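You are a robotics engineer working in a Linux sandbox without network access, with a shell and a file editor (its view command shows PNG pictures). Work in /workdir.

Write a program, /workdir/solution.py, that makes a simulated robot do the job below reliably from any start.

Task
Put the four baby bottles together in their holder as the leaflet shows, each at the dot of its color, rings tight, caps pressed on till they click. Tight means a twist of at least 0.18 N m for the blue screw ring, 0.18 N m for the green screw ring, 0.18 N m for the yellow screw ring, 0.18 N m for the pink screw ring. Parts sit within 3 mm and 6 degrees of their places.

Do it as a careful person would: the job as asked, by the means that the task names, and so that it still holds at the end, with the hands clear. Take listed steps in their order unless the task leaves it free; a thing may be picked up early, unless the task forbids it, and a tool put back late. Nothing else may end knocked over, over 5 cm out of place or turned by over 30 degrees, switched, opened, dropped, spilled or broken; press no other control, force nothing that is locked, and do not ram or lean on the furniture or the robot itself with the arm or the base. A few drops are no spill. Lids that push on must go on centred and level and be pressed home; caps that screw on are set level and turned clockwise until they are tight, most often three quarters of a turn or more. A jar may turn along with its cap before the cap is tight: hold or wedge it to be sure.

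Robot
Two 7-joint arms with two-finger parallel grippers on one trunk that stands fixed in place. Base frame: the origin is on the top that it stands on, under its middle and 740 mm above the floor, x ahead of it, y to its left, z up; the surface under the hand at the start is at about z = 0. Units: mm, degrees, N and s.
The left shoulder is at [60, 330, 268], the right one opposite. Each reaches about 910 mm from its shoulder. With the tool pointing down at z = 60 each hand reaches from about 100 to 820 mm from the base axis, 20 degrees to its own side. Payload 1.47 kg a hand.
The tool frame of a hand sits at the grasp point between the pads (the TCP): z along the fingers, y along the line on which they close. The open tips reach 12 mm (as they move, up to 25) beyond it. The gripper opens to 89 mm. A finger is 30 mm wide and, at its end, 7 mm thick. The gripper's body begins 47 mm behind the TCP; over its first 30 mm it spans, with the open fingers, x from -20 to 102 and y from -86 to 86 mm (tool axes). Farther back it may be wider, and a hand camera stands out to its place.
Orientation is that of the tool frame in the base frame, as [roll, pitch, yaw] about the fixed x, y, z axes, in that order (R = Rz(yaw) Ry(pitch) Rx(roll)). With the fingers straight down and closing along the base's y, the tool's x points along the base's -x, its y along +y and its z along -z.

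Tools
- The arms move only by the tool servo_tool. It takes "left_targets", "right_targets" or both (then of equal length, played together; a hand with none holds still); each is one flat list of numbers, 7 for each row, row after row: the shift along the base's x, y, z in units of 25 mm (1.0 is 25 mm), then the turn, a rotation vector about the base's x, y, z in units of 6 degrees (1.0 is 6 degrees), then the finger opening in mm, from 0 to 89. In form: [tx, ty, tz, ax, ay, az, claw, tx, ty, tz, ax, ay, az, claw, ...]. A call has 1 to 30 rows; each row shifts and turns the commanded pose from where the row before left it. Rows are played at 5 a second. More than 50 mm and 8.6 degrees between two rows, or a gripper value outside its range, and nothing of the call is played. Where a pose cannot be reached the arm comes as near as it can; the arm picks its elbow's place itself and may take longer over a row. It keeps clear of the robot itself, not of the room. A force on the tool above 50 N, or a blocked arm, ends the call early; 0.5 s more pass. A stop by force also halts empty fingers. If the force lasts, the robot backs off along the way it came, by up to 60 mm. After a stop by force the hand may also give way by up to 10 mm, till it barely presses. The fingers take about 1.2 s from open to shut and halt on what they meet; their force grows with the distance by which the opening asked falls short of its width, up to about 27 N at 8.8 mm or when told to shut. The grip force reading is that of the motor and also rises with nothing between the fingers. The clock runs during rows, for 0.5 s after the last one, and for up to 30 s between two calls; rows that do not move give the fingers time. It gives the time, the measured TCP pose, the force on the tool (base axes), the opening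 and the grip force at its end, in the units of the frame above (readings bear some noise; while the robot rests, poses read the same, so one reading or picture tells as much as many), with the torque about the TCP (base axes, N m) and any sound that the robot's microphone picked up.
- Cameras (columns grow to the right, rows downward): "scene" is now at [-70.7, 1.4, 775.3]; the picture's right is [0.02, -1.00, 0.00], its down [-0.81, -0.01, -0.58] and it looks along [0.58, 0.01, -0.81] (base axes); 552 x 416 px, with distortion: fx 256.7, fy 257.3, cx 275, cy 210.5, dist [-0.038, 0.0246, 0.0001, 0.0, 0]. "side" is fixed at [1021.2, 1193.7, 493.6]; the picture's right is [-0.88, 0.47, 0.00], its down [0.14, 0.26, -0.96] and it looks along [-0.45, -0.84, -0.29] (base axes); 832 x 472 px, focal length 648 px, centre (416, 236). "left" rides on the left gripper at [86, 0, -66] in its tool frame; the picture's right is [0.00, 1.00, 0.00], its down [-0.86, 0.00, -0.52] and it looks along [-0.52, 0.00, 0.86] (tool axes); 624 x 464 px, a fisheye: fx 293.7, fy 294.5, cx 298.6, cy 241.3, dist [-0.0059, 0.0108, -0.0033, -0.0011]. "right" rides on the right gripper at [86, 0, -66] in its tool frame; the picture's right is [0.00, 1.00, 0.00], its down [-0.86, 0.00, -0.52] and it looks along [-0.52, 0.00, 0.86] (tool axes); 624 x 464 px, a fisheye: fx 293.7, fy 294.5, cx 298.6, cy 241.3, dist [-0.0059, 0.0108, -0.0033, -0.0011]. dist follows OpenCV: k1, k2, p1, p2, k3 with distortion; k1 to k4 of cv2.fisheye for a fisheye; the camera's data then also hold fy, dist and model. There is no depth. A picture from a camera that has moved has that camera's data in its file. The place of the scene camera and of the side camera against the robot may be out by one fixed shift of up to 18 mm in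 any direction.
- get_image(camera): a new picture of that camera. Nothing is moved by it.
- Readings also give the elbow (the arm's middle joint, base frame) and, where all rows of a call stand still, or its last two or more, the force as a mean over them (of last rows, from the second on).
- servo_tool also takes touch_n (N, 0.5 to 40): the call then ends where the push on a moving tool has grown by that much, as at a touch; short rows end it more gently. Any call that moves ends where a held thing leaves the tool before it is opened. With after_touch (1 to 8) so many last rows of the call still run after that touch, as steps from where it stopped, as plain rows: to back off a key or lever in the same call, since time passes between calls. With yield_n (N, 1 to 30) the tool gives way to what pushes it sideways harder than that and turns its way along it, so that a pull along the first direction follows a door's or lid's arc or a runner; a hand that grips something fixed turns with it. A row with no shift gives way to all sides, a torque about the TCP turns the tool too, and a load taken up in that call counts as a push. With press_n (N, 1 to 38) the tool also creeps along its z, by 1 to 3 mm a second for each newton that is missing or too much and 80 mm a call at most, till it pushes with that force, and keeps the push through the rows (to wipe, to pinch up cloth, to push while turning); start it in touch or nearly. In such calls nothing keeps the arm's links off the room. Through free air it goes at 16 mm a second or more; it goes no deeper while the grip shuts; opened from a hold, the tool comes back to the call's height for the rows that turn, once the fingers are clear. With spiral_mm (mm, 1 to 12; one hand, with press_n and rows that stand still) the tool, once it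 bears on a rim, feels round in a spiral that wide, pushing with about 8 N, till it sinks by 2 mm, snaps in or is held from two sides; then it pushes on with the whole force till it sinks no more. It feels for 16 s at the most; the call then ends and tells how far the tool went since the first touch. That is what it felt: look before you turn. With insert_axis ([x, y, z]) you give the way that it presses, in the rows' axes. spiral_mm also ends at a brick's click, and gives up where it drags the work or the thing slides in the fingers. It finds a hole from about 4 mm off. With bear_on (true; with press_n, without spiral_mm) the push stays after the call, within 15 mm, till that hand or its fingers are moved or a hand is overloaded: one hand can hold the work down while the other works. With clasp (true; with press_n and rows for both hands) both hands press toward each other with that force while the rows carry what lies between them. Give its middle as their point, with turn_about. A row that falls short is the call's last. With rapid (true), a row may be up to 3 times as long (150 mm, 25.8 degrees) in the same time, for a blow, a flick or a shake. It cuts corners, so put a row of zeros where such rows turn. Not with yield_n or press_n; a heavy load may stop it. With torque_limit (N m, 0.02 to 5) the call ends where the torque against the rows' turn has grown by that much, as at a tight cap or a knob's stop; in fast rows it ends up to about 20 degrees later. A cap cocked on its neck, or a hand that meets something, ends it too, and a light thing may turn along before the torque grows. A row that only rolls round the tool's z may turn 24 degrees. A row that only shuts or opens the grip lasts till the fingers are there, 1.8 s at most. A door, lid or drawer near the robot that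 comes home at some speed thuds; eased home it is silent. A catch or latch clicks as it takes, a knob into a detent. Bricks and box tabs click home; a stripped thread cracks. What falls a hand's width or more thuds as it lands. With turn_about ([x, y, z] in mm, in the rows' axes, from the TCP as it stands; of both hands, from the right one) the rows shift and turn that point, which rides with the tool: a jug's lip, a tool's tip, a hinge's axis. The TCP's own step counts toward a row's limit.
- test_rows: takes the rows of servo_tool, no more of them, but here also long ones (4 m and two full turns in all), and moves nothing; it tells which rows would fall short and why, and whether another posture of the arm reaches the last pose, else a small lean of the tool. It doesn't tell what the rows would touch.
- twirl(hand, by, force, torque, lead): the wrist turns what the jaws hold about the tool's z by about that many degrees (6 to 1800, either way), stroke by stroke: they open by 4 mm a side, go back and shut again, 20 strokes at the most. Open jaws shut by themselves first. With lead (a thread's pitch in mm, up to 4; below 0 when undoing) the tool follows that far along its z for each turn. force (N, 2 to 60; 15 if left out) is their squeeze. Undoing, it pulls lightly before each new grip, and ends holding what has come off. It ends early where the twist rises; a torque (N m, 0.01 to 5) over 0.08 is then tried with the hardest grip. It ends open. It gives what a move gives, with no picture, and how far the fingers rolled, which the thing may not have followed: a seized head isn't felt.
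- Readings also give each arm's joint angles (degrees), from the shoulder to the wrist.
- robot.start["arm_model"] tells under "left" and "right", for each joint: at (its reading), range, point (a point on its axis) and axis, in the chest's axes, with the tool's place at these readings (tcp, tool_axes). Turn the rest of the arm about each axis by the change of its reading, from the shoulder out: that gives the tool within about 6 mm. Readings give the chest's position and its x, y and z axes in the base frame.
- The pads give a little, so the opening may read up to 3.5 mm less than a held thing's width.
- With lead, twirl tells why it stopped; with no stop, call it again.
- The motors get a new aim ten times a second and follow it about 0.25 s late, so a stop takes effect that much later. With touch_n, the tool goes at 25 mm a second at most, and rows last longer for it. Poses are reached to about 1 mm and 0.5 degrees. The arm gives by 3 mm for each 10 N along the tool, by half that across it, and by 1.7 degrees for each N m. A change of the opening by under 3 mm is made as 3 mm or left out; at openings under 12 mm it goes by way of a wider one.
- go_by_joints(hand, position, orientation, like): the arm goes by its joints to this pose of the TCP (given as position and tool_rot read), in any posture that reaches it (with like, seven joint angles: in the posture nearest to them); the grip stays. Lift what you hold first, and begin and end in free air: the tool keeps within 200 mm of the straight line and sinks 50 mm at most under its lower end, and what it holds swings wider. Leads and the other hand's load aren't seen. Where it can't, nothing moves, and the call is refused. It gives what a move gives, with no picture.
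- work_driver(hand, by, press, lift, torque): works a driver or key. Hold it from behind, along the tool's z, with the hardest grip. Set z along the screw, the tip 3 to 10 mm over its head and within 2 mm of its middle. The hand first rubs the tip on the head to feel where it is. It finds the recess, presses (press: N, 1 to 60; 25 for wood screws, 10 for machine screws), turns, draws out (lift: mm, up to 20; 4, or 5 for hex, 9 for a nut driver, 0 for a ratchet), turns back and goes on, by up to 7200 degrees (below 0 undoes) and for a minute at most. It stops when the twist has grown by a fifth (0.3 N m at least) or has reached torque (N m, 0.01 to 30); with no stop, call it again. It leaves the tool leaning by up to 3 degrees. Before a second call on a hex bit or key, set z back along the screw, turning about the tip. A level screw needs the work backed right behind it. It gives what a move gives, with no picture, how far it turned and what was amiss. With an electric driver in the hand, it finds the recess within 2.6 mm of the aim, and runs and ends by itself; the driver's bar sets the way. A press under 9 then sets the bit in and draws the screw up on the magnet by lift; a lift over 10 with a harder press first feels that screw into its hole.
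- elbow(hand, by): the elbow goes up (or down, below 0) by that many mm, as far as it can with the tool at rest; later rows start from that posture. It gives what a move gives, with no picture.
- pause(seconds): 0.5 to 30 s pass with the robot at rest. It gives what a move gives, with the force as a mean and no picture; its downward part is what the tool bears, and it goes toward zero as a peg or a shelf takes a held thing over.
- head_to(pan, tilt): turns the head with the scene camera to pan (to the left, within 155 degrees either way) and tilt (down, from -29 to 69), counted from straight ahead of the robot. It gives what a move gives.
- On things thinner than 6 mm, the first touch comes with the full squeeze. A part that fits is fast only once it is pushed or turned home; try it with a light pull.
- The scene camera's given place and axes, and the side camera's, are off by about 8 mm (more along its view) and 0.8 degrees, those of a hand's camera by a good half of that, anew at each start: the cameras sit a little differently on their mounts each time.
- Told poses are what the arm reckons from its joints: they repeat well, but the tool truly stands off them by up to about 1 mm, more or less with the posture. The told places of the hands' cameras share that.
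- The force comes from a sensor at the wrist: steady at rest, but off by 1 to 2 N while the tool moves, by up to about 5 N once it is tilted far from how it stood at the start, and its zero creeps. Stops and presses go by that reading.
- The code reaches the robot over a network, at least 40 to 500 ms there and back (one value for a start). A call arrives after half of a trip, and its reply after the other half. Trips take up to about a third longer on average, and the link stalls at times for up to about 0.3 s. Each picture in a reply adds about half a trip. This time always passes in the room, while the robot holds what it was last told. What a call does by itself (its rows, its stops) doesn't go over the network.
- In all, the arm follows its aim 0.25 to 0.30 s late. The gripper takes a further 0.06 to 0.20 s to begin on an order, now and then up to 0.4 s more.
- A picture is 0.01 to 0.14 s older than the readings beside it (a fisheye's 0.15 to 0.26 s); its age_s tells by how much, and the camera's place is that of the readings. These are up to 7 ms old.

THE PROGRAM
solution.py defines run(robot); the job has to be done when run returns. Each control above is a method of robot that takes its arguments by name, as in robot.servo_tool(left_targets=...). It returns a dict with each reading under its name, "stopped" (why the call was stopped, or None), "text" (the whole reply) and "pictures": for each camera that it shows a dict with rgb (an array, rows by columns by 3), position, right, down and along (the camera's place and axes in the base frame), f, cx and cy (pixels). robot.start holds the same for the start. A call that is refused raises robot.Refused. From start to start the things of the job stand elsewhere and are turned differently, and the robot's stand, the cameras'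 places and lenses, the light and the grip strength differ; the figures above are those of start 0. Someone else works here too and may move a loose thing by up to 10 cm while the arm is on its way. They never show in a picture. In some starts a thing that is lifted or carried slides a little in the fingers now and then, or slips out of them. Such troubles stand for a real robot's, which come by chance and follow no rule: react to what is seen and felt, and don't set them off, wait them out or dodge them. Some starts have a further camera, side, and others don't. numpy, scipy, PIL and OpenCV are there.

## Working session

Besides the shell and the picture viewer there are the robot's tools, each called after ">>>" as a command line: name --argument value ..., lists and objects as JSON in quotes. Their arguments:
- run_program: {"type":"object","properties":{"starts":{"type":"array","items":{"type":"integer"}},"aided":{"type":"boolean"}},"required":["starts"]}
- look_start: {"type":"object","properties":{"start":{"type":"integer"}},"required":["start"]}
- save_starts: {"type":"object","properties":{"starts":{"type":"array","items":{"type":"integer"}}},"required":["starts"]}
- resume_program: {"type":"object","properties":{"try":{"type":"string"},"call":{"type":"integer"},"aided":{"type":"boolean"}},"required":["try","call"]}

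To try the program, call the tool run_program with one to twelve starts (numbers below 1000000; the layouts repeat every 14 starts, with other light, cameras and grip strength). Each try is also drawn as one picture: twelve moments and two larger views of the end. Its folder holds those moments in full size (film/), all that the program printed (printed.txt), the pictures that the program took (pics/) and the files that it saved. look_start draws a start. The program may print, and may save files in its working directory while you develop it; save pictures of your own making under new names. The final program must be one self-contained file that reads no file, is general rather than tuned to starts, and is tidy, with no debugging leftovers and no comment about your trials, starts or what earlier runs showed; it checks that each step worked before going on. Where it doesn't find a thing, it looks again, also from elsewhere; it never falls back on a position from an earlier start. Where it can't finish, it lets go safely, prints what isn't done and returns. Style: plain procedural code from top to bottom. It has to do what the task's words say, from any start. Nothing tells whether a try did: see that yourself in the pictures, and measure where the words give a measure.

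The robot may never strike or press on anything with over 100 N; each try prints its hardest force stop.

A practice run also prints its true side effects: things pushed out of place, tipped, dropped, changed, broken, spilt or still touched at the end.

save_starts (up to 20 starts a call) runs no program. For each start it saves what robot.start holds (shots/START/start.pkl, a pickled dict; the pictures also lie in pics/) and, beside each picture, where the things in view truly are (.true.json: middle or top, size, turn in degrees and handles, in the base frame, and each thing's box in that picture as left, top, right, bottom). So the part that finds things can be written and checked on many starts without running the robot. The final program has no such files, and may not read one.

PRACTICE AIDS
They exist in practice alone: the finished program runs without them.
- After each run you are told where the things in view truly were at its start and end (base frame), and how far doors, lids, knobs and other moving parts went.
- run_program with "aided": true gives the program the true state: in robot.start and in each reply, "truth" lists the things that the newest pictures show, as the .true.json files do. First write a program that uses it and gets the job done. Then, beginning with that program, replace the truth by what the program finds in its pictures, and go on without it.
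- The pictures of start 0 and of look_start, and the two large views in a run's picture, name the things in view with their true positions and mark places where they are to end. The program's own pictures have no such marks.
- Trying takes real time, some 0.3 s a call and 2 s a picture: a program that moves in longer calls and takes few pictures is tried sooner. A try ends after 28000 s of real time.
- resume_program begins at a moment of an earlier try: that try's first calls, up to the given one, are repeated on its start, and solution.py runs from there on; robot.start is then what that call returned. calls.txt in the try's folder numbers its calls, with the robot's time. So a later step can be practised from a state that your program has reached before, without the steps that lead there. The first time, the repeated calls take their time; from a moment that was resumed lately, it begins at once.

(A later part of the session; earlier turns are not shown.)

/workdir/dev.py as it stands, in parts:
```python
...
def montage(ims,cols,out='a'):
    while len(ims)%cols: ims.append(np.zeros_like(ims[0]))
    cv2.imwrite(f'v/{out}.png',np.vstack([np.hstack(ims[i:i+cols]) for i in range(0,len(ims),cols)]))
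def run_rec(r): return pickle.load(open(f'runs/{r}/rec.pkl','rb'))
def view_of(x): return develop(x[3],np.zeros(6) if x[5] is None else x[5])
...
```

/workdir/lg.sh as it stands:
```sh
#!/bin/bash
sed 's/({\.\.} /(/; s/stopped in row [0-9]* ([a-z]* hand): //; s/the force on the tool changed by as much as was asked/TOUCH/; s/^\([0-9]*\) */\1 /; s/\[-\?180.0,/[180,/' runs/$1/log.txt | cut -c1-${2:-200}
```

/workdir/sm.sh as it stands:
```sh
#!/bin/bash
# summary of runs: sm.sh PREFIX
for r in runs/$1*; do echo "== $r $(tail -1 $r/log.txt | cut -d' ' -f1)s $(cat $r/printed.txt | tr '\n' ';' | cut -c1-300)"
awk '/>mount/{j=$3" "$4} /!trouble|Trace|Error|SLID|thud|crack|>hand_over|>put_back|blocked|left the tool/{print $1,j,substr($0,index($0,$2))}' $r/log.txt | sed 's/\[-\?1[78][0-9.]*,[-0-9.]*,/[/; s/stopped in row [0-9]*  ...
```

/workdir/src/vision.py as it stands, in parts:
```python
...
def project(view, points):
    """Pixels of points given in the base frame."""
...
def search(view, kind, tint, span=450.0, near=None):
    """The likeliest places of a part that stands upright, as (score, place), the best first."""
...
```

View /workdir/v/a.png

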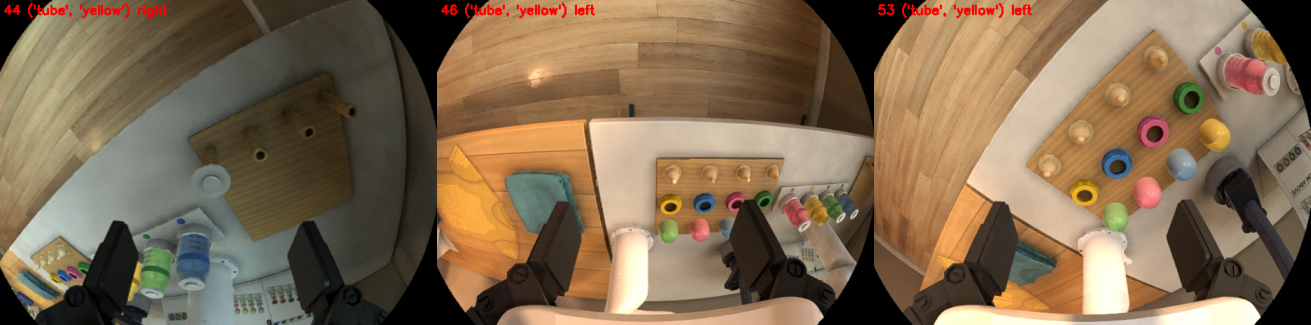

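>>> run_program --starts '[191,192,193,194,195,196,198,199,200,202,204,211]'

```text
start 191: the program did not end by itself; ended at 1204 s after 557 calls; force stops 0; side effects: none; picture: runs/041_start191/film.png
truly, at the start (base frame, mm): bottle holder middle [384.0, -108.0, 16.0], turned 91.0 degrees; blue baby bottle middle [473.0, -387.0, 60.0], turned 89.0 degrees; vent tube middle [564.0, -497.0, 52.0], turned 89.0 degrees; rubber nipple middle [546.0, 126.0, 28.0], turned 90.0 degrees; green baby bottle middle [389.0, -434.0, 60.0], turned 89.0 degrees; vent tube middle [564.0, -441.0, 52.0], turned 89.0 degrees; rubber nipple middle [546.0, 210.0, 28.0], turned 90.0 degrees; yellow baby bottle middle [390.0, -342.0, 60.0], turned 89.0 degrees; vent tube middle [565.0, -385.0, 52.0], turned 89.0 degrees; rubber nipple middle [546.0, 294.0, 28.0], turned 90.0 degrees; pink baby bottle middle [472.0, -479.0, 60.0], turned 89.0 degrees; vent tube middle [566.0, -329.0, 52.0], turned 89.0 degrees; rubber nipple middle [546.0, 378.0, 28.0], turned 90.0 degrees; blue screw ring middle [462.0, 294.0, 19.0], turned 90.0 degrees; blue bottle cap middle [376.0, 210.0, 33.0], turned 90.0 degrees; green screw ring middle [462.0, 126.0, 19.0], turned 90.0 degrees
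truly, at the end (base frame, mm): bottle holder middle [385.0, -107.0, 16.0], turned 90.0 degrees; blue baby bottle middle [379.0, -235.0, 60.0], turned 83.0 degrees; vent tube middle [379.0, -235.0, 79.0], turned 83.0 degrees; rubber nipple middle [378.0, -235.0, 131.0], turned 83.0 degrees; green baby bottle middle [378.0, -149.0, 60.0], turned 84.0 degrees; vent tube middle [378.0, 20.0, 79.0], turned 84.0 degrees; rubber nipple middle [378.0, 20.0, 131.0], turned 82.0 degrees; yellow baby bottle middle [378.0, -65.0, 60.0], turned 83.0 degrees; vent tube middle [377.0, -149.0, 79.0], turned 85.0 degrees; rubber nipple middle [377.0, -149.0, 131.0], turned 83.0 degrees; pink baby bottle middle [378.0, 20.0, 60.0], turned 85.0 degrees; vent tube middle [378.0, -65.0, 79.0], turned 82.0 degrees; rubber nipple middle [378.0, -64.0, 131.0], turned 85.0 degrees; blue screw ring middle [379.0, -235.0, 109.0], turned 78.0 degrees; blue bottle cap middle [376.0, 210.0, 33.0], turned 90.0 degrees; green screw ring middle [378.0, -149.0, 109.0], turned 77.0 degrees

start 192: the program ran to its end; ended at 1449 s after 697 calls; force stops 2, the hardest at 64 N; side effects: none; picture: runs/041_start192/film.png
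truly, at the start (base frame, mm): bottle holder middle [430.0, -5.0, 16.0], turned 90.0 degrees; blue baby bottle middle [452.0, -305.0, 60.0], turned 89.0 degrees; vent tube middle [543.0, -414.0, 52.0], turned 89.0 degrees; rubber nipple middle [546.0, 226.0, 28.0], turned 90.0 degrees; green baby bottle middle [368.0, -353.0, 60.0], turned 89.0 degrees; vent tube middle [543.0, -358.0, 52.0], turned 89.0 degrees; rubber nipple middle [546.0, 310.0, 28.0], turned 90.0 degrees; yellow baby bottle middle [368.0, -261.0, 60.0], turned 89.0 degrees; vent tube middle [544.0, -302.0, 52.0], turned 89.0 degrees; rubber nipple middle [546.0, 394.0, 28.0], turned 90.0 degrees; pink baby bottle middle [451.0, -397.0, 60.0], turned 89.0 degrees; vent tube middle [545.0, -246.0, 52.0], turned 89.0 degrees; rubber nipple middle [546.0, 478.0, 28.0], turned 90.0 degrees; blue screw ring middle [462.0, 394.0, 19.0], turned 90.0 degrees; blue bottle cap middle [376.0, 310.0, 33.0], turned 90.0 degrees; green screw ring middle [462.0, 226.0, 19.0], turned 90.0 degrees
truly, at the end (base frame, mm): bottle holder middle [431.0, -6.0, 16.0], turned 90.0 degrees; blue baby bottle middle [425.0, -134.0, 60.0], turned 84.0 degrees; vent tube middle [424.0, 36.0, 79.0], turned 86.0 degrees; rubber nipple middle [425.0, -134.0, 131.0], turned 90.0 degrees; green baby bottle middle [424.0, -49.0, 60.0], turned 82.0 degrees; vent tube middle [424.0, -49.0, 79.0], turned 82.0 degrees; rubber nipple middle [424.0, 121.0, 131.0], turned 89.0 degrees; yellow baby bottle middle [424.0, 37.0, 60.0], turned 86.0 degrees; vent tube middle [425.0, -134.0, 79.0], turned 84.0 degrees; rubber nipple middle [424.0, -49.0, 131.0], turned 48.0 degrees; pink baby bottle middle [424.0, 121.0, 60.0], turned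 87.0 degrees; vent tube middle [424.0, 122.0, 79.0], turned 88.0 degrees; rubber nipple middle [424.0, 36.0, 131.0], turned 84.0 degrees; blue screw ring middle [425.0, -134.0, 109.0], turned 77.0 degrees; blue bottle cap middle [425.0, -134.0, 135.0], turned 90.0 degrees; green screw ring middle [424.0, -49.0, 109.0], turned 52.0 degrees

start 193: the program ran to its end; ended at 1199 s after 661 calls; force stops 0; side effects: none; picture: runs/041_start193/film.png
truly, at the start (base frame, mm): bottle holder middle [395.0, -101.0, 16.0], turned 85.0 degrees; blue baby bottle middle [457.0, -396.0, 60.0], turned 95.0 degrees; vent tube middle [558.0, -496.0, 52.0], turned 95.0 degrees; rubber nipple middle [546.0, 126.0, 28.0], turned 90.0 degrees; green baby bottle middle [377.0, -451.0, 60.0], turned 95.0 degrees; vent tube middle [553.0, -440.0, 52.0], turned 95.0 degrees; rubber nipple middle [546.0, 210.0, 28.0], turned 90.0 degrees; yellow baby bottle middle [369.0, -360.0, 60.0], turned 95.0 degrees; vent tube middle [548.0, -384.0, 52.0], turned 95.0 degrees; rubber nipple middle [546.0, 294.0, 28.0], turned 90.0 degrees; pink baby bottle middle [465.0, -488.0, 60.0], turned 95.0 degrees; vent tube middle [543.0, -329.0, 52.0], turned 95.0 degrees; rubber nipple middle [546.0, 378.0, 28.0], turned 90.0 degrees; blue screw ring middle [462.0, 294.0, 19.0], turned 90.0 degrees; blue bottle cap middle [376.0, 210.0, 33.0], turned 90.0 degrees; green screw ring middle [462.0, 126.0, 19.0], turned 90.0 degrees
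truly, at the end (base frame, mm): bottle holder middle [397.0, -101.0, 16.0], turned 85.0 degrees; blue baby bottle middle [380.0, -227.0, 60.0], turned 83.0 degrees; vent tube middle [394.0, -59.0, 79.0], turned 85.0 degrees; rubber nipple middle [400.0, 27.0, 131.0], turned 80.0 degrees; green baby bottle middle [386.0, -143.0, 60.0], turned 86.0 degrees; vent tube middle [386.0, -144.0, 79.0], turned 85.0 degrees; rubber nipple middle [380.0, -227.0, 131.0], turned 76.0 degrees; yellow baby bottle middle [394.0, -59.0, 60.0], turned 83.0 degrees; vent tube middle [380.0, -227.0, 79.0], turned 84.0 degrees; rubber nipple middle [385.0, -143.0, 131.0], turned 82.0 degrees; pink baby bottle middle [400.0, 27.0, 60.0], turned 83.0 degrees; vent tube middle [400.0, 27.0, 79.0], turned 85.0 degrees; rubber nipple middle [393.0, -58.0, 131.0], turned 74.0 degrees; blue screw ring middle [380.0, -227.0, 109.0], turned 71.0 degrees; blue bottle cap middle [380.0, -227.0, 135.0], turned 86.0 degrees; green screw ring middle [386.0, -143.0, 109.0], turned 71.0 degrees

start 194: the program ran to its end; ended at 1216 s after 678 calls; force stops 0; side effects: none; picture: runs/041_start194/film.png
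truly, at the start (base frame, mm): bottle holder middle [367.0, -18.0, 16.0], turned 98.0 degrees; blue baby bottle middle [447.0, -297.0, 60.0], turned 92.0 degrees; vent tube middle [543.0, -401.0, 52.0], turned 92.0 degrees; rubber nipple middle [546.0, 226.0, 28.0], turned 90.0 degrees; green baby bottle middle [365.0, -348.0, 60.0], turned 92.0 degrees; vent tube middle [541.0, -345.0, 52.0], turned 92.0 degrees; rubber nipple middle [546.0, 310.0, 28.0], turned 90.0 degrees; yellow baby bottle middle [361.0, -256.0, 60.0], turned 92.0 degrees; vent tube middle [539.0, -289.0, 52.0], turned 92.0 degrees; rubber nipple middle [546.0, 394.0, 28.0], turned 90.0 degrees; pink baby bottle middle [451.0, -389.0, 60.0], turned 92.0 degrees; vent tube middle [536.0, -233.0, 52.0], turned 92.0 degrees; rubber nipple middle [546.0, 478.0, 28.0], turned 90.0 degrees; blue screw ring middle [462.0, 394.0, 19.0], turned 90.0 degrees; blue bottle cap middle [376.0, 310.0, 33.0], turned 90.0 degrees; green screw ring middle [462.0, 226.0, 19.0], turned 90.0 degrees
truly, at the end (base frame, mm): bottle holder middle [367.0, -20.0, 16.0], turned 98.0 degrees; blue baby bottle middle [380.0, -147.0, 60.0], turned 96.0 degrees; vent tube middle [355.0, 22.0, 79.0], turned 97.0 degrees; rubber nipple middle [367.0, -63.0, 131.0], turned 92.0 degrees; green baby bottle middle [367.0, -63.0, 60.0], turned 92.0 degrees; vent tube middle [367.0, -63.0, 79.0], turned 94.0 degrees; rubber nipple middle [342.0, 105.0, 131.0], turned 92.0 degrees; yellow baby bottle middle [355.0, 22.0, 60.0], turned 95.0 degrees; vent tube middle [380.0, -147.0, 79.0], turned 96.0 degrees; rubber nipple middle [379.0, -146.0, 131.0], turned 97.0 degrees; pink baby bottle middle [342.0, 105.0, 60.0],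 turned 99.0 degrees; vent tube middle [342.0, 105.0, 79.0], turned 99.0 degrees; rubber nipple middle [355.0, 21.0, 131.0], turned 90.0 degrees; blue screw ring middle [380.0, -147.0, 109.0], turned 88.0 degrees; blue bottle cap middle [380.0, -147.0, 135.0], turned 99.0 degrees; green screw ring middle [367.0, -63.0, 109.0], turned 86.0 degrees

start 195: the program ran to its end; ended at 1147 s after 675 calls; force stops 0; side effects: none; picture: runs/041_start195/film.png
truly, at the start (base frame, mm): bottle holder middle [403.0, -16.0, 16.0], turned 78.0 degrees; blue baby bottle middle [450.0, -308.0, 60.0], turned 92.0 degrees; vent tube middle [546.0, -413.0, 52.0], turned 92.0 degrees; rubber nipple middle [546.0, 226.0, 28.0], turned 90.0 degrees; green baby bottle middle [368.0, -359.0, 60.0], turned 92.0 degrees; vent tube middle [544.0, -357.0, 52.0], turned 92.0 degrees; rubber nipple middle [546.0, 310.0, 28.0], turned 90.0 degrees; yellow baby bottle middle [365.0, -267.0, 60.0], turned 92.0 degrees; vent tube middle [542.0, -301.0, 52.0], turned 92.0 degrees; rubber nipple middle [546.0, 394.0, 28.0], turned 90.0 degrees; pink baby bottle middle [453.0, -400.0, 60.0], turned 92.0 degrees; vent tube middle [540.0, -245.0, 52.0], turned 92.0 degrees; rubber nipple middle [546.0, 478.0, 28.0], turned 90.0 degrees; blue screw ring middle [462.0, 394.0, 19.0], turned 90.0 degrees; blue bottle cap middle [376.0, 310.0, 33.0], turned 90.0 degrees; green screw ring middle [462.0, 226.0, 19.0], turned 90.0 degrees
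truly, at the end (base frame, mm): bottle holder middle [404.0, -16.0, 16.0], turned 78.0 degrees; blue baby bottle middle [371.0, -139.0, 60.0], turned 73.0 degrees; vent tube middle [407.0, 27.0, 79.0], turned 74.0 degrees; rubber nipple middle [371.0, -139.0, 131.0], turned 68.0 degrees; green baby bottle middle [388.0, -56.0, 60.0], turned 74.0 degrees; vent tube middle [388.0, -56.0, 79.0], turned 73.0 degrees; rubber nipple middle [425.0, 110.0, 131.0], turned 70.0 degrees; yellow baby bottle middle [407.0, 28.0, 60.0], turned 74.0 degrees; vent tube middle [370.0, -139.0, 79.0], turned 74.0 degrees; rubber nipple middle [389.0, -56.0, 131.0], turned 70.0 degrees; pink baby bottle middle [424.0, 110.0, 60.0], turned 75.0 degrees; vent tube middle [424.0, 110.0, 79.0], turned 76.0 degrees; rubber nipple middle [407.0, 28.0, 131.0], turned 71.0 degrees; blue screw ring middle [371.0, -139.0, 109.0], turned 63.0 degrees; blue bottle cap middle [370.0, -139.0, 135.0], turned 77.0 degrees; green screw ring middle [388.0, -56.0, 109.0], turned 51.0 degrees

start 196: the program ran to its end; ended at 1692 s after 1023 calls; force stops 3, the hardest at 58 N; side effects: none; picture: runs/041_start196/film.png
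truly, at the start (base frame, mm): bottle holder middle [452.0, -4.0, 16.0], turned 97.0 degrees; blue baby bottle middle [469.0, -305.0, 60.0], turned 91.0 degrees; vent tube middle [562.0, -411.0, 52.0], turned 91.0 degrees; rubber nipple middle [546.0, 226.0, 28.0], turned 90.0 degrees; green baby bottle middle [385.0, -354.0, 60.0], turned 91.0 degrees; vent tube middle [561.0, -355.0, 52.0], turned 91.0 degrees; rubber nipple middle [546.0, 310.0, 28.0], turned 90.0 degrees; yellow baby bottle middle [384.0, -262.0, 60.0], turned 91.0 degrees; vent tube middle [561.0, -299.0, 52.0], turned 91.0 degrees; rubber nipple middle [546.0, 394.0, 28.0], turned 90.0 degrees; pink baby bottle middle [470.0, -397.0, 60.0], turned 91.0 degrees; vent tube middle [560.0, -243.0, 52.0], turned 91.0 degrees; rubber nipple middle [546.0, 478.0, 28.0], turned 90.0 degrees; blue screw ring middle [462.0, 394.0, 19.0], turned 90.0 degrees; blue bottle cap middle [376.0, 310.0, 33.0], turned 90.0 degrees; green screw ring middle [462.0, 226.0, 19.0], turned 90.0 degrees
truly, at the end (base frame, mm): bottle holder middle [453.0, -7.0, 16.0], turned 97.0 degrees; blue baby bottle middle [560.0, 8.0, 50.0], turned 1.0 degrees; vent tube middle [442.0, 34.0, 79.0], turned 94.0 degrees; rubber nipple middle [442.0, 34.0, 131.0], turned 95.0 degrees; green baby bottle middle [452.0, -50.0, 60.0], turned 109.0 degrees; vent tube middle [452.0, -50.0, 79.0], turned 106.0 degrees; rubber nipple middle [452.0, -50.0, 131.0], turned 97.0 degrees; yellow baby bottle middle [442.0, 34.0, 60.0], turned 94.0 degrees; vent tube middle [560.0, 8.0, 69.0], turned 3.0 degrees; rubber nipple middle [560.0, 8.0, 121.0], turned 1.0 degrees; pink baby bottle middle [431.0, 118.0, 60.0], turned 39.0 degrees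; vent tube middle [431.0, 118.0, 79.0], turned 39.0 degrees; rubber nipple middle [432.0, 118.0, 131.0], turned 46.0 degrees; blue screw ring middle [560.0, 8.0, 99.0], turned -7.0 degrees; blue bottle cap middle [376.0, 310.0, 33.0], turned 90.0 degrees; green screw ring middle [452.0, -50.0, 109.0], turned 56.0 degrees
blue bottle: the ring was not found
not done: the blue bottle, from its ring on

start 198: the program did not end by itself; ended at 190 s after 120 calls; force stops 0; side effects: none; picture: runs/041_start198/film.png
truly, at the start (base frame, mm): bottle holder middle [404.0, -15.0, 16.0], turned 83.0 degrees; blue baby bottle middle [457.0, -307.0, 60.0], turned 91.0 degrees; vent tube middle [551.0, -413.0, 52.0], turned 91.0 degrees; rubber nipple middle [546.0, 226.0, 28.0], turned 90.0 degrees; green baby bottle middle [374.0, -357.0, 60.0], turned 91.0 degrees; vent tube middle [550.0, -357.0, 52.0], turned 91.0 degrees; rubber nipple middle [546.0, 310.0, 28.0], turned 90.0 degrees; yellow baby bottle middle [372.0, -265.0, 60.0], turned 91.0 degrees; vent tube middle [549.0, -301.0, 52.0], turned 91.0 degrees; rubber nipple middle [546.0, 394.0, 28.0], turned 90.0 degrees; pink baby bottle middle [459.0, -399.0, 60.0], turned 91.0 degrees; vent tube middle [548.0, -245.0, 52.0], turned 91.0 degrees; rubber nipple middle [546.0, 478.0, 28.0], turned 90.0 degrees; blue screw ring middle [462.0, 394.0, 19.0], turned 90.0 degrees; blue bottle cap middle [376.0, 310.0, 33.0], turned 90.0 degrees; green screw ring middle [462.0, 226.0, 19.0], turned 90.0 degrees
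truly, at the end (base frame, mm): bottle holder middle [405.0, -16.0, 16.0], turned 83.0 degrees; blue baby bottle middle [384.0, -141.0, 60.0], turned 85.0 degrees; vent tube middle [551.0, -413.0, 52.0], turned 91.0 degrees; rubber nipple middle [546.0, 226.0, 28.0], turned 90.0 degrees; green baby bottle middle [394.0, -57.0, 60.0], turned 85.0 degrees; vent tube middle [550.0, -357.0, 52.0], turned 91.0 degrees; rubber nipple middle [546.0, 310.0, 28.0], turned 90.0 degrees; yellow baby bottle middle [404.0, 27.0, 60.0], turned 85.0 degrees; vent tube middle [549.0, -301.0, 52.0], turned 91.0 degrees; rubber nipple middle [546.0, 394.0, 28.0], turned 90.0 degrees; pink baby bottle middle [413.0, 113.0, 60.0], turned 85.0 degrees; vent tube middle [548.0, -245.0, 52.0], turned 91.0 degrees; rubber nipple middle [546.0, 478.0, 28.0], turned 90.0 degrees; blue screw ring middle [462.0, 394.0, 19.0], turned 90.0 degrees; blue bottle cap middle [376.0, 310.0, 33.0], turned 90.0 degrees; green screw ring middle [462.0, 226.0, 19.0], turned 90.0 degrees

start 199: the program ran to its end; ended at 1439 s after 702 calls; force stops 1, the hardest at 115 N; side effects: none; picture: runs/041_start199/film.png
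truly, at the start (base frame, mm): bottle holder middle [456.0, -1.0, 16.0], turned 89.0 degrees; blue baby bottle middle [463.0, -282.0, 60.0], turned 89.0 degrees; vent tube middle [554.0, -391.0, 52.0], turned 89.0 degrees; rubber nipple middle [546.0, 226.0, 28.0], turned 90.0 degrees; green baby bottle middle [378.0, -329.0, 60.0], turned 89.0 degrees; vent tube middle [554.0, -335.0, 52.0], turned 89.0 degrees; rubber nipple middle [546.0, 310.0, 28.0], turned 90.0 degrees; yellow baby bottle middle [379.0, -237.0, 60.0], turned 89.0 degrees; vent tube middle [555.0, -279.0, 52.0], turned 89.0 degrees; rubber nipple middle [546.0, 394.0, 28.0], turned 90.0 degrees; pink baby bottle middle [462.0, -374.0, 60.0], turned 89.0 degrees; vent tube middle [555.0, -223.0, 52.0], turned 89.0 degrees; rubber nipple middle [546.0, 478.0, 28.0], turned 90.0 degrees; blue screw ring middle [462.0, 394.0, 19.0], turned 90.0 degrees; blue bottle cap middle [376.0, 310.0, 33.0], turned 90.0 degrees; green screw ring middle [462.0, 226.0, 19.0], turned 90.0 degrees
truly, at the end (base frame, mm): bottle holder middle [458.0, -2.0, 16.0], turned 89.0 degrees; blue baby bottle middle [448.0, -130.0, 60.0], turned 83.0 degrees; vent tube middle [452.0, 40.0, 79.0], turned 85.0 degrees; rubber nipple middle [448.0, -130.0, 131.0], turned 81.0 degrees; green baby bottle middle [450.0, -45.0, 60.0], turned 83.0 degrees; vent tube middle [450.0, -45.0, 79.0], turned 84.0 degrees; rubber nipple middle [454.0, 125.0, 131.0], turned 84.0 degrees; yellow baby bottle middle [452.0, 40.0, 60.0], turned 84.0 degrees; vent tube middle [448.0, -130.0, 79.0], turned 3.0 degrees; rubber nipple middle [450.0, -46.0, 131.0], turned 85.0 degrees; pink baby bottle middle [454.0, 125.0, 60.0], turned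 82.0 degrees; vent tube middle [454.0, 125.0, 79.0], turned 80.0 degrees; rubber nipple middle [452.0, 40.0, 131.0], turned 84.0 degrees; blue screw ring middle [448.0, -130.0, 109.0], turned 77.0 degrees; blue bottle cap middle [448.0, -130.0, 135.0], turned 88.0 degrees; green screw ring middle [450.0, -45.0, 109.0], turned 39.0 degrees

start 200: the program did not end by itself; ended at 760 s after 433 calls; force stops 0; side effects: none; picture: runs/041_start200/film.png
truly, at the start (base frame, mm): bottle holder middle [434.0, -130.0, 16.0], turned 89.0 degrees; blue baby bottle middle [460.0, -400.0, 60.0], turned 91.0 degrees; vent tube middle [553.0, -507.0, 52.0], turned 91.0 degrees; rubber nipple middle [546.0, 126.0, 28.0], turned 90.0 degrees; green baby bottle middle [377.0, -449.0, 60.0], turned 91.0 degrees; vent tube middle [553.0, -451.0, 52.0], turned 91.0 degrees; rubber nipple middle [546.0, 210.0, 28.0], turned 90.0 degrees; yellow baby bottle middle [376.0, -357.0, 60.0], turned 91.0 degrees; vent tube middle [552.0, -395.0, 52.0], turned 91.0 degrees; rubber nipple middle [546.0, 294.0, 28.0], turned 90.0 degrees; pink baby bottle middle [461.0, -492.0, 60.0], turned 91.0 degrees; vent tube middle [551.0, -339.0, 52.0], turned 91.0 degrees; rubber nipple middle [546.0, 378.0, 28.0], turned 90.0 degrees; blue screw ring middle [462.0, 294.0, 19.0], turned 90.0 degrees; blue bottle cap middle [376.0, 210.0, 33.0], turned 90.0 degrees; green screw ring middle [462.0, 126.0, 19.0], turned 90.0 degrees
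truly, at the end (base frame, mm): bottle holder middle [436.0, -131.0, 16.0], turned 89.0 degrees; blue baby bottle middle [428.0, -259.0, 60.0], turned 81.0 degrees; vent tube middle [429.0, -89.0, 79.0], turned 89.0 degrees; rubber nipple middle [428.0, -259.0, 131.0], turned 80.0 degrees; green baby bottle middle [428.0, -174.0, 60.0], turned 89.0 degrees; vent tube middle [428.0, -174.0, 79.0], turned 87.0 degrees; rubber nipple middle [432.0, -4.0, 131.0], turned 85.0 degrees; yellow baby bottle middle [430.0, -89.0, 60.0], turned 89.0 degrees; vent tube middle [428.0, -259.0, 79.0], turned 82.0 degrees; rubber nipple middle [428.0, -175.0, 131.0], turned 91.0 degrees; pink baby bottle middle [431.0, -4.0, 60.0], turned 83.0 degrees; vent tube middle [431.0, -4.0, 79.0], turned 83.0 degrees; rubber nipple middle [430.0, -89.0, 131.0], turned 91.0 degrees; blue screw ring middle [428.0, -259.0, 109.0], turned 76.0 degrees; blue bottle cap middle [376.0, 210.0, 33.0], turned 90.0 degrees; green screw ring middle [462.0, 126.0, 19.0], turned 90.0 degrees

start 202: the program did not end by itself; ended at 1035 s after 615 calls; force stops 0; side effects: none; picture: runs/041_start202/film.png
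truly, at the start (base frame, mm): bottle holder middle [381.0, -104.0, 16.0], turned 96.0 degrees; blue baby bottle middle [458.0, -418.0, 60.0], turned 99.0 degrees; vent tube middle [566.0, -509.0, 52.0], turned 99.0 degrees; rubber nipple middle [546.0, 126.0, 28.0], turned 90.0 degrees; green baby bottle middle [383.0, -479.0, 60.0], turned 99.0 degrees; vent tube middle [557.0, -454.0, 52.0], turned 99.0 degrees; rubber nipple middle [546.0, 210.0, 28.0], turned 90.0 degrees; yellow baby bottle middle [368.0, -388.0, 60.0], turned 99.0 degrees; vent tube middle [548.0, -399.0, 52.0], turned 99.0 degrees; rubber nipple middle [546.0, 294.0, 28.0], turned 90.0 degrees; pink baby bottle middle [473.0, -509.0, 60.0], turned 99.0 degrees; vent tube middle [539.0, -344.0, 52.0], turned 99.0 degrees; rubber nipple middle [546.0, 378.0, 28.0], turned 90.0 degrees; blue screw ring middle [462.0, 294.0, 19.0], turned 90.0 degrees; blue bottle cap middle [376.0, 210.0, 33.0], turned 90.0 degrees; green screw ring middle [462.0, 126.0, 19.0], turned 90.0 degrees
truly, at the end (base frame, mm): bottle holder middle [382.0, -102.0, 16.0], turned 95.0 degrees; blue baby bottle middle [387.0, -229.0, 60.0], turned 95.0 degrees; vent tube middle [371.0, -59.0, 79.0], turned 22.0 degrees; rubber nipple middle [371.0, -59.0, 131.0], turned 6.0 degrees; green baby bottle middle [379.0, -144.0, 60.0], turned 98.0 degrees; vent tube middle [387.0, -229.0, 79.0], turned 100.0 degrees; rubber nipple middle [363.0, 25.0, 131.0], turned 55.0 degrees; yellow baby bottle middle [371.0, -59.0, 60.0], turned 22.0 degrees; vent tube middle [363.0, 25.0, 79.0], turned 100.0 degrees; rubber nipple middle [387.0, -229.0, 131.0], turned 88.0 degrees; pink baby bottle middle [363.0, 25.0, 60.0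], turned 95.0 degrees; vent tube middle [379.0, -144.0, 79.0], turned 100.0 degrees; rubber nipple middle [379.0, -144.0, 131.0], turned 96.0 degrees; blue screw ring middle [387.0, -229.0, 109.0], turned 80.0 degrees; blue bottle cap middle [376.0, 210.0, 33.0], turned 90.0 degrees; green screw ring middle [379.0, -144.0, 109.0], turned 82.0 degrees

start 204: the program did not end by itself; ended at 160 s after 106 calls; force stops 0; side effects: none; picture: runs/041_start204/film.png
truly, at the start (base frame, mm): bottle holder middle [438.0, -16.0, 16.0], turned 78.0 degrees; blue baby bottle middle [450.0, -299.0, 60.0], turned 93.0 degrees; vent tube middle [549.0, -401.0, 52.0], turned 93.0 degrees; rubber nipple middle [546.0, 226.0, 28.0], turned 90.0 degrees; green baby bottle middle [369.0, -352.0, 60.0], turned 93.0 degrees; vent tube middle [545.0, -345.0, 52.0], turned 93.0 degrees; rubber nipple middle [546.0, 310.0, 28.0], turned 90.0 degrees; yellow baby bottle middle [364.0, -260.0, 60.0], turned 93.0 degrees; vent tube middle [542.0, -290.0, 52.0], turned 93.0 degrees; rubber nipple middle [546.0, 394.0, 28.0], turned 90.0 degrees; pink baby bottle middle [456.0, -391.0, 60.0], turned 93.0 degrees; vent tube middle [538.0, -234.0, 52.0], turned 93.0 degrees; rubber nipple middle [546.0, 478.0, 28.0], turned 90.0 degrees; blue screw ring middle [462.0, 394.0, 19.0], turned 90.0 degrees; blue bottle cap middle [376.0, 310.0, 33.0], turned 90.0 degrees; green screw ring middle [462.0, 226.0, 19.0], turned 90.0 degrees
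truly, at the end (base frame, mm): bottle holder middle [439.0, -16.0, 16.0], turned 78.0 degrees; blue baby bottle middle [406.0, -139.0, 60.0], turned 80.0 degrees; vent tube middle [549.0, -401.0, 52.0], turned 93.0 degrees; rubber nipple middle [546.0, 226.0, 28.0], turned 90.0 degrees; green baby bottle middle [424.0, -56.0, 60.0], turned 80.0 degrees; vent tube middle [545.0, -345.0, 52.0], turned 93.0 degrees; rubber nipple middle [546.0, 310.0, 28.0], turned 90.0 degrees; yellow baby bottle middle [442.0, 27.0, 60.0], turned 80.0 degrees; vent tube middle [542.0, -290.0, 52.0], turned 93.0 degrees; rubber nipple middle [546.0, 394.0, 28.0], turned 90.0 degrees; pink baby bottle middle [460.0, 109.0, 60.0], turned 82.0 degrees; vent tube middle [538.0, -234.0, 52.0], turned 93.0 degrees; rubber nipple middle [546.0, 478.0, 28.0], turned 90.0 degrees; blue screw ring middle [462.0, 394.0, 19.0], turned 90.0 degrees; blue bottle cap middle [376.0, 310.0, 33.0], turned 90.0 degrees; green screw ring middle [462.0, 226.0, 19.0], turned 90.0 degrees

start 211: the program ran to its end; ended at 1220 s after 685 calls; force stops 0; side effects: none; picture: runs/041_start211/film.png
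truly, at the start (base frame, mm): bottle holder middle [417.0, -18.0, 16.0], turned 91.0 degrees; blue baby bottle middle [472.0, -303.0, 60.0], turned 90.0 degrees; vent tube middle [564.0, -411.0, 52.0], turned 90.0 degrees; rubber nipple middle [546.0, 226.0, 28.0], turned 90.0 degrees; green baby bottle middle [388.0, -351.0, 60.0], turned 90.0 degrees; vent tube middle [564.0, -355.0, 52.0], turned 90.0 degrees; rubber nipple middle [546.0, 310.0, 28.0], turned 90.0 degrees; yellow baby bottle middle [387.0, -259.0, 60.0], turned 90.0 degrees; vent tube middle [564.0, -299.0, 52.0], turned 90.0 degrees; rubber nipple middle [546.0, 394.0, 28.0], turned 90.0 degrees; pink baby bottle middle [472.0, -395.0, 60.0], turned 90.0 degrees; vent tube middle [563.0, -243.0, 52.0], turned 90.0 degrees; rubber nipple middle [546.0, 478.0, 28.0], turned 90.0 degrees; blue screw ring middle [462.0, 394.0, 19.0], turned 90.0 degrees; blue bottle cap middle [376.0, 310.0, 33.0], turned 90.0 degrees; green screw ring middle [462.0, 226.0, 19.0], turned 90.0 degrees
truly, at the end (base frame, mm): bottle holder middle [418.0, -20.0, 16.0], turned 91.0 degrees; blue baby bottle middle [415.0, -148.0, 60.0], turned 90.0 degrees; vent tube middle [410.0, 22.0, 79.0], turned 85.0 degrees; rubber nipple middle [415.0, -148.0, 131.0], turned 93.0 degrees; green baby bottle middle [413.0, -62.0, 60.0], turned 92.0 degrees; vent tube middle [413.0, -62.0, 79.0], turned 94.0 degrees; rubber nipple middle [408.0, 107.0, 131.0], turned 94.0 degrees; yellow baby bottle middle [410.0, 22.0, 60.0], turned 85.0 degrees; vent tube middle [415.0, -148.0, 79.0], turned 92.0 degrees; rubber nipple middle [412.0, -62.0, 131.0], turned 90.0 degrees; pink baby bottle middle [409.0, 107.0, 60.0],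 turned 90.0 degrees; vent tube middle [408.0, 107.0, 79.0], turned 91.0 degrees; rubber nipple middle [409.0, 22.0, 131.0], turned 87.0 degrees; blue screw ring middle [415.0, -148.0, 109.0], turned 82.0 degrees; blue bottle cap middle [415.0, -148.0, 135.0], turned 91.0 degrees; green screw ring middle [413.0, -62.0, 109.0], turned 83.0 degrees
```

```bash
cd /workdir; for s in 191 198 200 202 204; do echo "== $s"; ls runs/041_start$s; tail -c 400 runs/041_start$s/printed.txt; tail -2 runs/041_start$s/calls.txt | cut -c1-200; tail -2 runs/041_start$s/log.txt | cut -c1-200; done; free -m; dmesg 2>/dev/null | tail -5; cat /sys/fs/cgroup/memory.events 2>/dev/null; cat /sys/fs/cgroup/memory.max /sys/fs/cgroup/memory.peak 2>/dev/null; df -h /workdir | tail -1
```

```text
== 191
calls.txt
film
film.png
log.txt
pics
printed.txt
solution.py
556 1202.3 s servo_tool
557 1204.1 s servo_tool
1204   <fasten True
1204  >mount (cap blue)
== 198
calls.txt
film
film.png
log.txt
pics
printed.txt
solution.py
119 190.1 s go_by_joints
120 190.2 s get_image
190   <fasten True
190  >mount (tube blue)
== 200
calls.txt
film
film.png
log.txt
pics
printed.txt
solution.py
432 758.4 s servo_tool
433 759.9 s servo_tool
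760   <fasten True
760  >mount (ring green)
== 202
calls.txt
film
film.png
log.txt
pics
printed.txt
solution.py
614 1033.8 s servo_tool
615 1035.2 s servo_tool
1035   <fasten True
1035  >mount (cap blue)
== 204
calls.txt
film
film.png
log.txt
pics
printed.txt
solution.py
105 159.7 s go_by_joints
106 159.7 s get_image
160   <fasten True
160  >mount (tube blue)
               total        used        free      shared  buff/cache   available
Mem:            3984         262        3806          13          78        3722
Swap:              0           0           0
/dev/vda        252G   14G   68G  17% /
```

```bash
cd /workdir; ./sm.sh 041 170 10; grep -n "passed its limit" runs/041*/log.txt | grep -v "<stroke" | sed 's/runs.041_start//; s/.log.txt//; s/(the readings.*//' | cut -c1-220
```

```text
== runs/041_start191 1204s 
227 (tube blue) !trouble the right hand did not get to [  38. -522.  200.]: stopped (right hand): the arm was blocked; the commanded pose is now the measured one
530 (nipple blue) .sink [378.6,-234.0,148.4] [0.1] F [0.2,-0.3,0.1] Mz 0.01 g 23.20 14.40 the held thing left the tool 
== runs/041_start192 1449s 
241 (tube blue) !trouble the right hand did not get to [  39. -158.  165.]: the force on the tool passed its limit at 53 N (the readings are from after the stop); the com
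602 (nipple green) !trouble the fingers did not get round the nipple
610 (nipple green) !trouble the left hand did not get to [178. 109. 200.]: stopped (left hand): the force on the tool passed its limit at 64 N (the readings are from afte
== runs/041_start193 1198s 
516 (nipple yellow) .fingers [547.0,378.5,39.1] [-0.5] F [0.2,-0.2,0.2] Mz -0.01 g 18.90 3.10 the held thing left the tool 
== runs/041_start194 1216s 
490 (nipple green) .fingers [546.0,225.4,38.8] [0.1] F [-0.1,-0.1,-0.5] Mz 0.00 g 19.10 2.40 the held thing left the tool 
== runs/041_start195 1147s 
181 (tube blue) !trouble the right hand did not get to [   3. -213.  200.]: stopped (right hand): the arm was blocked (hand on something outside); the commanded pose is n
470 (nipple green) .fingers [544.6,393.4,38.5] [-0.5] F [-0.2,-0.4,0.0] Mz 0.00 g 19.10 3.30 the held thing left the tool 
== runs/041_start196 1692s blue bottle: the ring was not found;not done: the blue bottle, from its ring on;
652 (ring blue) !trouble the push was stopped
745 (ring blue) !trouble the ring did not come tight
781 (ring blue) >put_back ()
854 (ring blue) !trouble the ring was not found
909 (ring blue) !trouble the ring was not found
1044 (ring pink) !trouble the ring did not come tight
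1139 (ring pink) !trouble the ring did not come tight
1229 (ring pink) !trouble the ring did not come tight
1290 (ring pink) .fingers [435.0,118.3,142.9] [50.5] F [-1.2,-0.2,1.3] Mz 0.00 g 38.40 24.80 the held thing left the tool 
== runs/041_start198 190s 
== runs/041_start199 1439s 
230 (tube blue) .swing [-2.7,-178.4,207.4] [8.6] F [1.9,-1.3,3.2] Mz 0.00 g 36.50 0.10 the held thing left the tool the left upper arm leant on something, up to 14 N
230 (tube blue) !trouble the right hand did not get to [  -9. -174.  165.]: the held thing left the tool; the commanded pose is now the measured one
240 (tube blue) !trouble the right hand did not get to [ 339. -330.  278.]: stopped (right hand): the arm was blocked (forearm on something outside); the commanded pose i
250 (tube blue) !trouble the left hand did not get to [  -9. -130.  200.]: stopped (left hand): the force on the tool passed its limit at 115 N (the readings are from aft
271 (tube blue) !trouble the right hand did not get to [  25. -455.  200.]: stopped (right hand): the arm was blocked (hand on something outside); the commanded pose is n
== runs/041_start200 760s 
== runs/041_start202 1035s 
129 (bottle green) !trouble the bottle met something 16 mm over its place
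167 (bottle yellow) !trouble the bottle met something 16 mm over its place
204 (tube blue) !trouble the tube slipped out
437 (nipple pink) !trouble the nipple met something 11 mm over its place
443 (nipple pink) !trouble the nipple met something 10 mm over its place
444 (nipple pink) >put_back ()
457 (nipple pink) .sink [544.0,211.0,46.6] [-0.1] F [0.1,0.6,0.2] Mz -0.01 g 19.70 5.20 the held thing left the tool 
556 (nipple yellow) !trouble the nipple met something 10 mm over its place
== runs/041_start204 160s 
== runs/041_start211 1220s 
192:119:241     .swing [41.3,-157.1,198.1] [179.8,0.2,-0.4] F [1.0,-2.2,3.9] Mz 0.04 g 27.70 0.10 nd): the force on the tool passed its limit at 53 N 
192:120:241     !trouble the right hand did not get to [  39. -158.  165.]: stopped in row 5 (right hand): the force on the tool passed its limit at 53 N 
192:315:610     !trouble the left hand did not get to [178. 109. 200.]: stopped (left hand): the force on the tool passed its limit at 64 N 
196:410:630      .stroke [464.2,-133.7,135.9] [-179.9,0.3,-46.2] F [-0.9,0.6,1.3] Mz 0.00 g 45.90 24.50 nd): the force on the tool passed its limit at 52 N 
196:426:652       .press [462.8,-134.9,135.6] [-179.8,-0.2,31.1] F [-0.1,-0.2,0.8] Mz -0.01 g 45.60 24.80 nd): the force on the tool passed its limit at 58 N 
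196:654:1021      .stroke [432.5,118.9,135.5] [-179.7,0.5,-31.3] F [-0.9,0.4,1.9] Mz -0.01 g 47.10 24.30 nd): the force on the tool passed its limit at 58 N 
199:124:250     !trouble the left hand did not get to [  -9. -130.  200.]: stopped (left hand): the force on the tool passed its limit at 115 N 
```

```bash
cd /workdir; ./lg.sh 041_start199 200 | awk '$1>=195 && $1<=300' | grep -E 'hover|trouble|look|mount|REFUSED' | cut -c1-150; ./lg.sh 041_start192 200 | awk '$1>=585 && $1<=640' | grep -vE '<fit' | cut -c1-170; cat > /tmp/t_s.py <<'E'
from dev import *
import resource
R=run_rec('041_start199'); ims=[]
print(resource.getrusage(0).ru_maxrss/1e3)
for i,x in enumerate(R):
    if x[1] and x[1][0]=='bottle' and x[0][-1]=='hover' and x[4][0][2]>160 or i==0:
        v=view_of(x); r=[(round(float(s),2),p.round()[:2].tolist()) for s,p in search(v,'tube','white') if s>0.5]; print(i,x[2],x[4][0].round(),r,resource.getrusage(0).ru_maxrss/1e3)
        im=x[3]['rgb'][...,::-1].copy()
        for s,p in r: cv2.circle(im,tuple(project(v,np.array([*p,86.])).round().astype(int).tolist()),14,(0,0,255),2)
        ims.append(cv2.resize(im,None,fx=.65,fy=.65))
montage(ims[-3:],3)
E
./py /tmp/t_s.py
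```

```text
196 look 27 right [422.3,40.3,200.3] q [44.0,10.0,2.0,109.0,-1.0,61.0,48.0]
210 look 28 right [421.4,42.5,200.0] q [43.0,11.0,3.0,108.0,-1.0,61.0,48.0]
210 >mount (tube blue)
210 >hover (right tube blue [10.9,-171.0,13.0] 0.00)
230 !trouble the right hand did not get to [  -9. -174.  165.]: the held thing left the tool; the commanded pose is now the measured one
240 !trouble the right hand did not get to [ 339. -330.  278.]: stopped (right hand): the arm was blocked (forearm on something outside); the commande
243 >hover (left tube blue [9.2,-122.5,13.0] 40.00)
250 !trouble the left hand did not get to [  -9. -130.  200.]: stopped (left hand): the force on the tool passed its limit at 115 N (the readings are 
259 >hover (right tube blue [9.1,-448.6,13.0] 40.00)
271 !trouble the right hand did not get to [  25. -455.  200.]: stopped (right hand): the arm was blocked (hand on something outside); the commanded p
271 >hover (right tube blue [555.2,-279.7,13.0] 80.00)
285 look 29 right [551.2,-300.3,164.9] q [3.0,8.0,-0.0,118.0,0.0,54.0,-76.0]
289 look 30 right [554.4,-278.8,126.8] q [5.0,12.0,1.0,119.0,-0.0,48.0,-74.0]
289 <hover [555.0,-278.9,13.0]
591 look 54 left [524.1,394.5,104.8] q [-1.0,10.0,-7.0,127.0,2.0,43.0,-10.0]
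595 look 55 left [545.4,392.9,82.2] q [-1.0,16.0,-6.0,123.0,3.0,41.0,-10.0]
595 <hover [545.5,393.4,10.0]
595 >pick (left nipple [545.5,393.4,10.0])
598 .sink [544.9,394.3,38.5] [-179.6,0.1,-0.6] F [-0.6,-0.8,-0.3] Mz 0.01 g 44.10 0.10  
601 .fingers [545.0,394.4,38.9] [-179.6,0.0,-0.5] F [-0.5,-0.8,-0.3] Mz 0.00 g 16.00 0.10  
602 .fingers [545.0,394.3,38.8] [-179.6,0.1,-0.5] F [-0.4,-1.0,-0.3] Mz 0.01 g 44.10 0.10  
602 !trouble the fingers did not get round the nipple
605 >hover (left nipple green [198.3,108.8,10.0] 0.00)
610 !trouble the left hand did not get to [178. 109. 200.]: stopped (left hand): the force on the tool passed its limit at 64 N (the readings are from after the stop); th
610 >hover (left nipple green [545.1,393.6,10.0] 40.00)
617 look 56 left [529.3,380.5,104.4] q [-6.0,10.0,0.0,126.0,-0.0,43.0,33.0]
620 look 57 left [544.5,394.0,81.9] q [-7.0,16.0,-0.0,123.0,-0.0,41.0,32.0]
620 <hover [544.9,393.6,10.0]
620 >pick (left nipple [544.9,393.6,10.0])
624 .sink [544.8,393.7,38.7] [179.8,0.2,39.6] F [-0.5,-0.9,-0.4] Mz 0.00 g 44.10 0.00  
626 .fingers [544.8,393.8,39.0] [179.8,0.2,39.6] F [-0.6,-0.8,0.2] Mz 0.00 g 19.50 4.60  
629 >set_on (green)
631 look 58 left [393.6,-48.3,200.0] q [48.0,8.0,1.0,112.0,-0.0,60.0,49.0]
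635 >lower (left nipple [423.9,-48.3,146.4])
637 .sink [423.9,-48.5,150.7] [180,-0.3,0.7] F [-0.6,-0.6,-0.5] Mz 0.01 g 19.50 4.90  
639 .sink [423.9,-48.6,148.6] [179.9,0.0,0.6] F [-0.6,-0.7,2.9] Mz 0.00 g 20.70 7.70  
639 <lower 2.20
640 .fingers [423.6,-48.4,146.5] [-179.6,0.0,0.6] F [-0.6,-0.5,-0.4] Mz 0.00 g 33.50 0.10  
174.492
0 left [456. 274. 320.] [(0.62, [467.0, -41.0]), (0.61, [459.0, 16.0]), (0.61, [467.0, 161.0]), (0.57, [467.0, 87.0]), (0.57, [146.0, 148.0]), (0.55, [305.0, 180.0]), (0.55, [179.0, -113.0]), (0.53, [185.0, 333.0]), (0.52, [186.0, -69.0]), (0.51, [456.0, -63.0])] 483.76
9 left [460. 370. 175.] [(1.03, [472.0, 60.0]), (0.87, [474.0, 120.0]), (0.82, [475.0, 187.0]), (0.78, [102.0, 525.0]), (0.74, [102.0, 495.0]), (0.73, [102.0, 464.0]), (0.7, [100.0, 428.0]), (0.68, [100.0, 244.0]), (0.66, [481.0, 144.0]), (0.66, [102.0, 401.0]), (0.64, [101.0, 267.0]), (0.61, [217.0, 403.0])] 1045.696
11 left [461. 362. 175.] [(0.98, [471.0, 57.0]), (0.83, [474.0, 118.0]), (0.8, [476.0, 188.0]), (0.78, [103.0, 524.0]), (0.73, [100.0, 401.0]), (0.71, [102.0, 456.0]), (0.7, [100.0, 429.0]), (0.69, [102.0, 484.0]), (0.69, [100.0, 268.0]), (0.66, [98.0, 245.0]), (0.64, [99.0, 221.0]), (0.63, [481.0, 142.0])] 1045.696
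13 right [ 443. -282.  175.] [(1.76, [555.0, -224.0]), (1.68, [553.0, -391.0]), (1.67, [554.0, -335.0]), (1.57, [555.0, -280.0]), (0.88, [86.0, -381.0]), (0.85, [85.0, -406.0]), (0.85, [85.0, -360.0]), (0.84, [472.0, -41.0]), (0.82, [86.0, -257.0]), (0.81, [86.0, -219.0]), (0.81, [85.0, -339.0]), (0.52, [451.0, -282.0])] 1152.196
17 right [ 441. -375.  175.] [(1.64, [554.0, -335.0]), (1.62, [554.0, -391.0]), (1.56, [555.0, -280.0]), (0.94, [556.0, -224.0]), (0.82, [86.0, -347.0]), (0.76, [86.0, -383.0]), (0.74, [124.0, -451.0]), (0.74, [85.0, -164.0]), (0.7, [84.0, -422.0]), (0.7, [87.0, -311.0]), (0.67, [87.0, -183.0]), (0.66, [124.0, -429.0])] 1152.196
21 right [ 359. -329.  175.] [(0.92, [9.0, -449.0]), (0.9, [9.0, -416.0]), (0.87, [12.0, -301.0]), (0.86, [10.0, -393.0]), (0.8, [12.0, -258.0]), (0.79, [13.0, -323.0]), (0.78, [49.0, -386.0]), (0.78, [5.0, -522.0]), (0.77, [8.0, -477.0]), (0.76, [13.0, -359.0]), (0.75, [12.0, -214.0]), (0.74, [12.0, -280.0])] 1152.196
25 right [ 359. -238.  175.] [(0.85, [6.0, -435.0]), (0.84, [10.0, -360.0]), (0.82, [11.0, -171.0]), (0.81, [12.0, -249.0]), (0.8, [9.0, -123.0]), (0.8, [11.0, -209.0]), (0.79, [10.0, -332.0]), (0.78, [11.0, -269.0]), (0.78, [8.0, -412.0]), (0.77, [8.0, -392.0]), (0.76, [10.0, -85.0]), (0.55, [139.0, -151.0])] 1152.196
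```

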